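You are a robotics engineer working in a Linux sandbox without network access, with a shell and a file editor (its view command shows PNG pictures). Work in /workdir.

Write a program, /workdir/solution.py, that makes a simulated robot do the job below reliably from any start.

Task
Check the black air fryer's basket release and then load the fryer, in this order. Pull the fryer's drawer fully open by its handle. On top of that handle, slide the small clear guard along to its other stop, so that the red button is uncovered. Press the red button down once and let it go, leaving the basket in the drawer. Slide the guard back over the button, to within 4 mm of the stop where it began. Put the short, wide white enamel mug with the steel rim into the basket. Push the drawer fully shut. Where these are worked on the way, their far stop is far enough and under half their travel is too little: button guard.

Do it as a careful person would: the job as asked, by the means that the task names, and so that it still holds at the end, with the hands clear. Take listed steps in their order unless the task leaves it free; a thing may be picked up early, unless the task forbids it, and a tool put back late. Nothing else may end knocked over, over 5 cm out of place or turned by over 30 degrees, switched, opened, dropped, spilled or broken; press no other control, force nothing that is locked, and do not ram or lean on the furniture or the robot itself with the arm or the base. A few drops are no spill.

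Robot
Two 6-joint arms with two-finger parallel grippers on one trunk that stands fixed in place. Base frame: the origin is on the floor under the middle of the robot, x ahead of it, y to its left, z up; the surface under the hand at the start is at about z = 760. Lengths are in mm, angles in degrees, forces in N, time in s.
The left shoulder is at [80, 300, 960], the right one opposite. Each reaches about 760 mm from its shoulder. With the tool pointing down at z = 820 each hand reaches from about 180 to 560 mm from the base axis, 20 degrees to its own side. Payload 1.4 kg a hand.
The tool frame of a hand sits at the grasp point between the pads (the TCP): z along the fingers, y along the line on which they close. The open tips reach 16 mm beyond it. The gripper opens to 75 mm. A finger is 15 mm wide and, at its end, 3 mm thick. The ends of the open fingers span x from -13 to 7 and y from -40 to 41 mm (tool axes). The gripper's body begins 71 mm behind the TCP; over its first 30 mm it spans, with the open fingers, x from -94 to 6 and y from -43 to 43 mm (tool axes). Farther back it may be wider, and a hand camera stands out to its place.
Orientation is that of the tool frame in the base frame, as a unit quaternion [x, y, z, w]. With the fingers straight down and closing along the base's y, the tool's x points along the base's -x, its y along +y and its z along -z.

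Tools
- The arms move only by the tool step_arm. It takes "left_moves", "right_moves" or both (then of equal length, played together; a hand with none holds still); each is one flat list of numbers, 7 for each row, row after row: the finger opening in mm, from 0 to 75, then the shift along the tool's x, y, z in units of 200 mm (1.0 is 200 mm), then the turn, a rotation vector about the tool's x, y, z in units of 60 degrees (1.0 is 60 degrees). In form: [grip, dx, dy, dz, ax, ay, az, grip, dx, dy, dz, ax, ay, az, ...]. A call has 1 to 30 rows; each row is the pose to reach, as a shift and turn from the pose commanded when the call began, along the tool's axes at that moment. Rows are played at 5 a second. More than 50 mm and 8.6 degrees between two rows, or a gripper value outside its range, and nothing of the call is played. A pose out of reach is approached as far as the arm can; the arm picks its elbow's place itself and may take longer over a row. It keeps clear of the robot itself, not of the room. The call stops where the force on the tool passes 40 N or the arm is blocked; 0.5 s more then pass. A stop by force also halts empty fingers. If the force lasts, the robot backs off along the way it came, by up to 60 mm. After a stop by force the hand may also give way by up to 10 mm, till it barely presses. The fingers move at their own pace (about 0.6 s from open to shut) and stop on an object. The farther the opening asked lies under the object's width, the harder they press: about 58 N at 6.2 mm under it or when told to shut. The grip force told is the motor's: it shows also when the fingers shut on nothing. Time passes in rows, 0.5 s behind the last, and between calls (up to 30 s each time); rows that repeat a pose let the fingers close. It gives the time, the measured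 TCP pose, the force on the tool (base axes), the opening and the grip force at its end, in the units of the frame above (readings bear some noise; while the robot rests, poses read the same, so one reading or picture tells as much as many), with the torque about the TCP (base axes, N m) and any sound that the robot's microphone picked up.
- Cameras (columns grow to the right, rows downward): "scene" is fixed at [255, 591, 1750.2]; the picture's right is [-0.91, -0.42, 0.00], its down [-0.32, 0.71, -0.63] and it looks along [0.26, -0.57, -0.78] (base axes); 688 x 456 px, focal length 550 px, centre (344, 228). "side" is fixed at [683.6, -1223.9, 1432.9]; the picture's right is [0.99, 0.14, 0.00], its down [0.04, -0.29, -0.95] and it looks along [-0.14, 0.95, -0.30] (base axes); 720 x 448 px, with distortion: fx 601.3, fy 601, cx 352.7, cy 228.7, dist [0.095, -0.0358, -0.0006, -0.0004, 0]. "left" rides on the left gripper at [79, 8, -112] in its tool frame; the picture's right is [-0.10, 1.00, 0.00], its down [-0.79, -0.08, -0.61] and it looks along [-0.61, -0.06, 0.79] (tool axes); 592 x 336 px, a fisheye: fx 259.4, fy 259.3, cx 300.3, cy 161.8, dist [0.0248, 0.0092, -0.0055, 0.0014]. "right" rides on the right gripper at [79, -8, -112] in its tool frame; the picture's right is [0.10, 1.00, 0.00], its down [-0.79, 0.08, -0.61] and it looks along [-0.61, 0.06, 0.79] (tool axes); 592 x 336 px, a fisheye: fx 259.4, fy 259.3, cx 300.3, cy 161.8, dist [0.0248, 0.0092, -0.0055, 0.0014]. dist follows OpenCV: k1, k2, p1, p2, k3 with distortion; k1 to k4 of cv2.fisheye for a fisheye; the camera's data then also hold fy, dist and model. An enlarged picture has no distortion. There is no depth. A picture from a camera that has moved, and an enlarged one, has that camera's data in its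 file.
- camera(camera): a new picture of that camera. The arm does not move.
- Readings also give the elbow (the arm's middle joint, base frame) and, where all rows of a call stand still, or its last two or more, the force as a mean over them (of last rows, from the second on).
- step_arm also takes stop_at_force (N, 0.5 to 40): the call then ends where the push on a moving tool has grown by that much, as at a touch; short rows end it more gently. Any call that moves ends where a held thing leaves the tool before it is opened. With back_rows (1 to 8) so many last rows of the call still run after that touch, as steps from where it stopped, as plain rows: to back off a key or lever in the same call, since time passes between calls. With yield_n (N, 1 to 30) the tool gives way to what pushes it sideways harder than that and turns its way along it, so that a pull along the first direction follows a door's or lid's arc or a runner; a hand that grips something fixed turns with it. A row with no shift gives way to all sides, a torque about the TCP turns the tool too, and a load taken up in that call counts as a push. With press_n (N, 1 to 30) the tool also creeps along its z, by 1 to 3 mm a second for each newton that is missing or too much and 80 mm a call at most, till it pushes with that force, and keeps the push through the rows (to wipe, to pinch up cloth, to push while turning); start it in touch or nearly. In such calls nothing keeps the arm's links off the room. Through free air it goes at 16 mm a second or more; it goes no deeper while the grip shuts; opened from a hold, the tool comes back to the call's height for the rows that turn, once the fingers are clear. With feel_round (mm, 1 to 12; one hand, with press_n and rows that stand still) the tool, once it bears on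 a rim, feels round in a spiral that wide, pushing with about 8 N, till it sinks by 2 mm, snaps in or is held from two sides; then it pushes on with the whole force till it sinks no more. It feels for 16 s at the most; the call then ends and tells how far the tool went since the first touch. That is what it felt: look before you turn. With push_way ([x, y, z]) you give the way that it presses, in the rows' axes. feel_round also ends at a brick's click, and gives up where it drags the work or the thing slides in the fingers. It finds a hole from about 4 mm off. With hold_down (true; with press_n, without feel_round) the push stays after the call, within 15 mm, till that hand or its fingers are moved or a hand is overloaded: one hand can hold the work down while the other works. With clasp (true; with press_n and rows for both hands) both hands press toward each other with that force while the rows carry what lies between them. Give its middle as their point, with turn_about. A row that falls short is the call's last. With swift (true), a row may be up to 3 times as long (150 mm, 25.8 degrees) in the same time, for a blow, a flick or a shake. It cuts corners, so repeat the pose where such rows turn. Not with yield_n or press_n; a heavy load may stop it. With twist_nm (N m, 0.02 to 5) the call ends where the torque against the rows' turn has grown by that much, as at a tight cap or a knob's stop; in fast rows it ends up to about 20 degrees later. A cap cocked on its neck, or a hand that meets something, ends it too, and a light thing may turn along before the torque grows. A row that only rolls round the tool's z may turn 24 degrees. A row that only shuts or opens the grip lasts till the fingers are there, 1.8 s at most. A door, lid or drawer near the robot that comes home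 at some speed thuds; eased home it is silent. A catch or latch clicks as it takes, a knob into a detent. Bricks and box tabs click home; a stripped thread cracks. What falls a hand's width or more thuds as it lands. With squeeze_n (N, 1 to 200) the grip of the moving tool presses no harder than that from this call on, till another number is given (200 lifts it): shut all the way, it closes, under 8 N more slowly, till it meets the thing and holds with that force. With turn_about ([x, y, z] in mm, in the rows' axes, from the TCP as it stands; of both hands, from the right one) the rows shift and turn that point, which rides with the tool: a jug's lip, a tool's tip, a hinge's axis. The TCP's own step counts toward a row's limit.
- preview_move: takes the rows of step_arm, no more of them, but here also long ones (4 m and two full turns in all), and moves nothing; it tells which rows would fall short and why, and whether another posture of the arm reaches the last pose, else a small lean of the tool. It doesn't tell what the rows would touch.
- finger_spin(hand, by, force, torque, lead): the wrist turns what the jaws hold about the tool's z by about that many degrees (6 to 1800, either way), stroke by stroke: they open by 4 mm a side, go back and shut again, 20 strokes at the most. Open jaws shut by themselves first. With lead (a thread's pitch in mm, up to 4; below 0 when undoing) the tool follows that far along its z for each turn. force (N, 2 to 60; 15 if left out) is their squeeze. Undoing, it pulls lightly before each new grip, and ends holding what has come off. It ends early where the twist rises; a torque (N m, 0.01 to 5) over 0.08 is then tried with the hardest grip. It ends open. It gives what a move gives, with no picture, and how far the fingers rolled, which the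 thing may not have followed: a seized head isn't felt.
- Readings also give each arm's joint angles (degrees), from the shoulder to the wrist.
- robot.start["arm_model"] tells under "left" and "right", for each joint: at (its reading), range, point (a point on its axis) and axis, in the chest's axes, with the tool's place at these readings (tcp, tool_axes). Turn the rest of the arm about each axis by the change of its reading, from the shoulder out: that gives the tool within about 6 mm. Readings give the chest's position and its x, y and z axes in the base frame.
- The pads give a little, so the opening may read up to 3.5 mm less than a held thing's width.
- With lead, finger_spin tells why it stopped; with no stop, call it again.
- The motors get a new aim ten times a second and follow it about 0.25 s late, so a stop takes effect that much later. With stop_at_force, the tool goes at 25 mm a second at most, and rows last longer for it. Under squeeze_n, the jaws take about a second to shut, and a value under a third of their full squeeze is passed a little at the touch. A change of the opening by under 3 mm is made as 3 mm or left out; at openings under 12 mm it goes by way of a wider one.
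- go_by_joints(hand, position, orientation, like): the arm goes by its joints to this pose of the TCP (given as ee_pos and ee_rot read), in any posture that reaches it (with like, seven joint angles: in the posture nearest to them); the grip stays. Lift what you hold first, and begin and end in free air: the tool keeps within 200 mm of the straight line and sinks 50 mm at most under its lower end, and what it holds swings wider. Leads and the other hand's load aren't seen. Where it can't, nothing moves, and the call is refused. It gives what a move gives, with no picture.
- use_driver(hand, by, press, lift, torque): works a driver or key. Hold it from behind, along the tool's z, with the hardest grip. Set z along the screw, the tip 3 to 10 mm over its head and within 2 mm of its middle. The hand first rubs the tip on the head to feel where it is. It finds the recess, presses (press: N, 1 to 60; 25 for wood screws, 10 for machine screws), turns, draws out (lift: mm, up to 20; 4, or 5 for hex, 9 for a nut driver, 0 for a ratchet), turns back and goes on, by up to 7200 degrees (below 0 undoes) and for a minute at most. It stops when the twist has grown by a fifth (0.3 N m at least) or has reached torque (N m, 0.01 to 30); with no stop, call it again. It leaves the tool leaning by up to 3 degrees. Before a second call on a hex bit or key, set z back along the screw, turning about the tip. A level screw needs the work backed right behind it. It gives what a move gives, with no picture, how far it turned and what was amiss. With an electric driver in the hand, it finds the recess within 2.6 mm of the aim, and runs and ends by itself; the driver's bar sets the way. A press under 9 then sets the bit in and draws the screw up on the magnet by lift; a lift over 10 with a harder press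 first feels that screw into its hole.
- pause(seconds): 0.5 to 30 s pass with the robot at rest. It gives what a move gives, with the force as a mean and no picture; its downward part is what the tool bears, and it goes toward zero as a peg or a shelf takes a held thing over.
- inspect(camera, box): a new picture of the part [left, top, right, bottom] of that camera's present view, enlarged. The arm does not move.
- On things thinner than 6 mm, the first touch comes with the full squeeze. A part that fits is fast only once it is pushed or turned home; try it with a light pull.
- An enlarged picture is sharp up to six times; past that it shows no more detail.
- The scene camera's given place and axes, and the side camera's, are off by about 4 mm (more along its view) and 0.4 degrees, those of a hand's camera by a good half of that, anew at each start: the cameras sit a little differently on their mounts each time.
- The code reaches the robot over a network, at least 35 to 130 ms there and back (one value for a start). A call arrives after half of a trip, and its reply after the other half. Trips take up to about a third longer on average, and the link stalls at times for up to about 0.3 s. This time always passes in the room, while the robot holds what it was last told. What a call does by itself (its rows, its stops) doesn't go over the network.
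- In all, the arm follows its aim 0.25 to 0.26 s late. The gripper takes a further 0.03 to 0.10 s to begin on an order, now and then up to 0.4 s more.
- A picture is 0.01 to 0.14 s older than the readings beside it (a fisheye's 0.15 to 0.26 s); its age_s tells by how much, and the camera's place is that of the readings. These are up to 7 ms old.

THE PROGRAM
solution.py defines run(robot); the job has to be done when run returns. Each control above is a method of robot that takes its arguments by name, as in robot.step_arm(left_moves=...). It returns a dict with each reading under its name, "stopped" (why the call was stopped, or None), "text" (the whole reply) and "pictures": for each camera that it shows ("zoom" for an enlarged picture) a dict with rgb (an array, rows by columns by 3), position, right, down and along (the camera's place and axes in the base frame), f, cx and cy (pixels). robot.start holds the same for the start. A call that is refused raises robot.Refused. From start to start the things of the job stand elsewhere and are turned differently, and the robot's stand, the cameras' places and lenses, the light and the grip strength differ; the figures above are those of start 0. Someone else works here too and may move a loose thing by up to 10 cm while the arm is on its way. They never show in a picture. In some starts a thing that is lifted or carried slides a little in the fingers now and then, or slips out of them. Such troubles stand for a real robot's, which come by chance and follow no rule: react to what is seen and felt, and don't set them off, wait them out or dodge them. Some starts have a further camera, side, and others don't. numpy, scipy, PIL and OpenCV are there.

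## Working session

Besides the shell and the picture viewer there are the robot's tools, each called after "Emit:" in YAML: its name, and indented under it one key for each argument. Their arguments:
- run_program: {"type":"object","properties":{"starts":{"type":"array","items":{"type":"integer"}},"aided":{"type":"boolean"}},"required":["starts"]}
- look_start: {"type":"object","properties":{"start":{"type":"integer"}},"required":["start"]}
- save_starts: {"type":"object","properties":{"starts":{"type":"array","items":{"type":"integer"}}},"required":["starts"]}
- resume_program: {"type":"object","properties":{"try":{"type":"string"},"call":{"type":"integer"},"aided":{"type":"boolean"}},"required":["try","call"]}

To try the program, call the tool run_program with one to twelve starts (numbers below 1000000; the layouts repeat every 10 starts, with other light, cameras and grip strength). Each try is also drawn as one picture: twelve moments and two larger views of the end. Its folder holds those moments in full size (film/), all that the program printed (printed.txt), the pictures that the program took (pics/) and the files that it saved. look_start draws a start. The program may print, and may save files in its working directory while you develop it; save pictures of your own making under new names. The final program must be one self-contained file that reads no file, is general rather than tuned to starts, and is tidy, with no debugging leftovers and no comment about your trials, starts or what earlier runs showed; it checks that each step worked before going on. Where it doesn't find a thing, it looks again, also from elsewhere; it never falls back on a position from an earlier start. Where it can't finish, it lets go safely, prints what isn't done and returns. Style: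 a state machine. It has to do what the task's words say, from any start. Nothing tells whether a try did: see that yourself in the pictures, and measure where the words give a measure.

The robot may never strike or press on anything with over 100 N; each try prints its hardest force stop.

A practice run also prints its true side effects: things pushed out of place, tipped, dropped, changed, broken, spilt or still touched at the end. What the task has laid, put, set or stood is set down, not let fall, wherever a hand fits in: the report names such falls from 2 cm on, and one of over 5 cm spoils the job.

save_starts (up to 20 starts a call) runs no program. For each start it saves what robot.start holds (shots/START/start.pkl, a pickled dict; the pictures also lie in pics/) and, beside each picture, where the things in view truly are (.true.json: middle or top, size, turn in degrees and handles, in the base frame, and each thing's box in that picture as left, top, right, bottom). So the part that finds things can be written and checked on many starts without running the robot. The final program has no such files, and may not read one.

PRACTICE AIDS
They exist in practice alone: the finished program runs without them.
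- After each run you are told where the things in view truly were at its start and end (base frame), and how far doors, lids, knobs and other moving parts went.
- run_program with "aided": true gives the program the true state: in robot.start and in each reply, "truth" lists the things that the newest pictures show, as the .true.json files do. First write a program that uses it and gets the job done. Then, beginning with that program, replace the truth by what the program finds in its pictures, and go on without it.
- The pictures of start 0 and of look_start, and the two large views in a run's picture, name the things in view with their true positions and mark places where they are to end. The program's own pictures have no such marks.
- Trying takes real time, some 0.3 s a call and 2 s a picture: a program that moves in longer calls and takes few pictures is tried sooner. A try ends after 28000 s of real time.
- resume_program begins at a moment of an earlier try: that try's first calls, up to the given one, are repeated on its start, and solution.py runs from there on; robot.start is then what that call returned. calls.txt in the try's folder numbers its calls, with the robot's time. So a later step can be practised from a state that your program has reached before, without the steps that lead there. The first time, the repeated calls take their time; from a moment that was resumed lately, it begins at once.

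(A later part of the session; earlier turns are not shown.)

View /workdir/v/a.png

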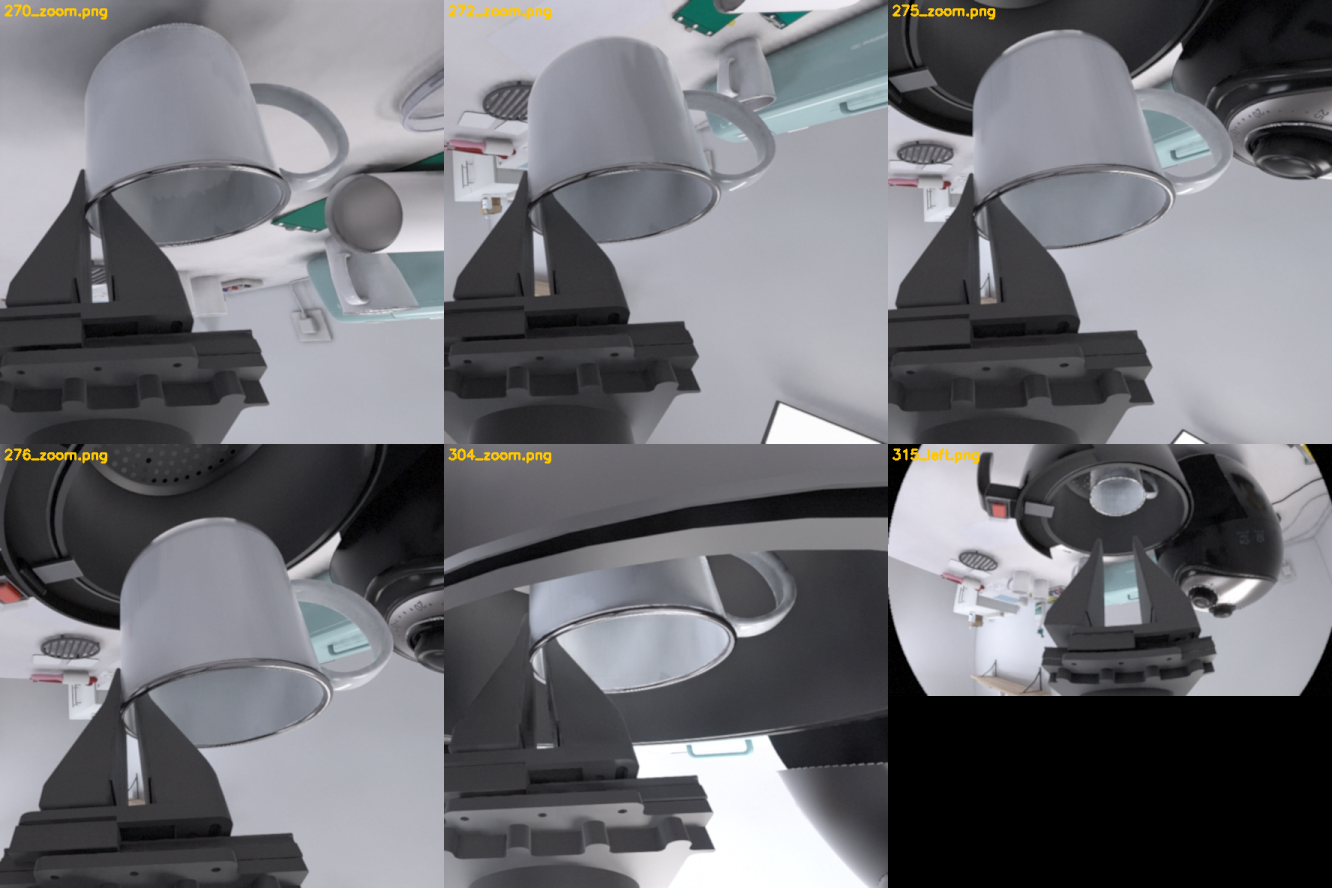

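View /workdir/v/b.png

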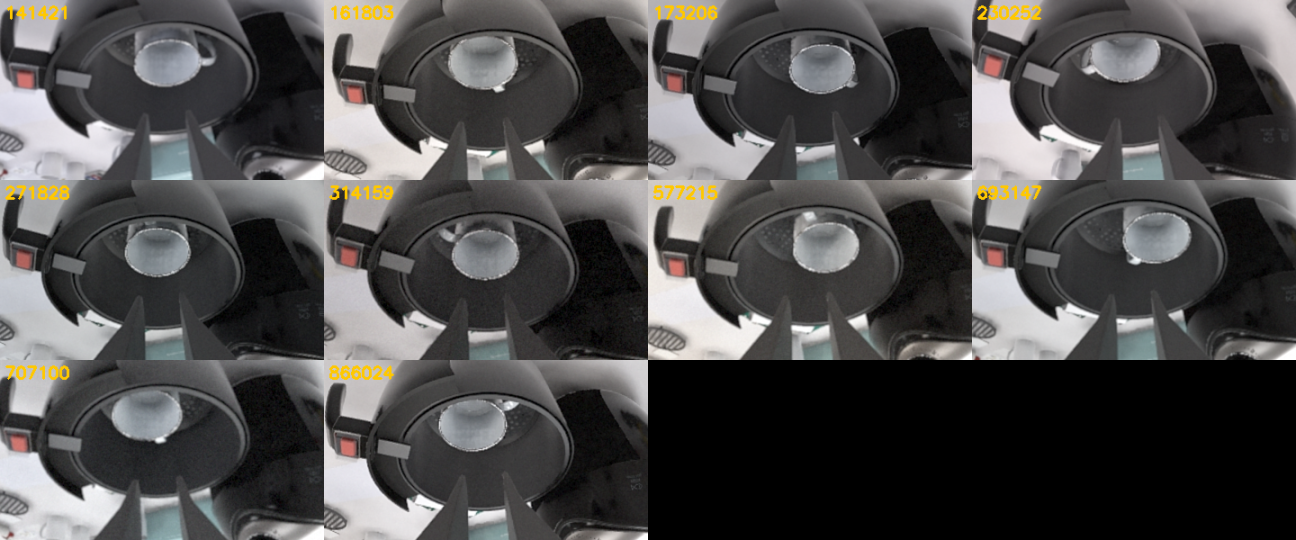

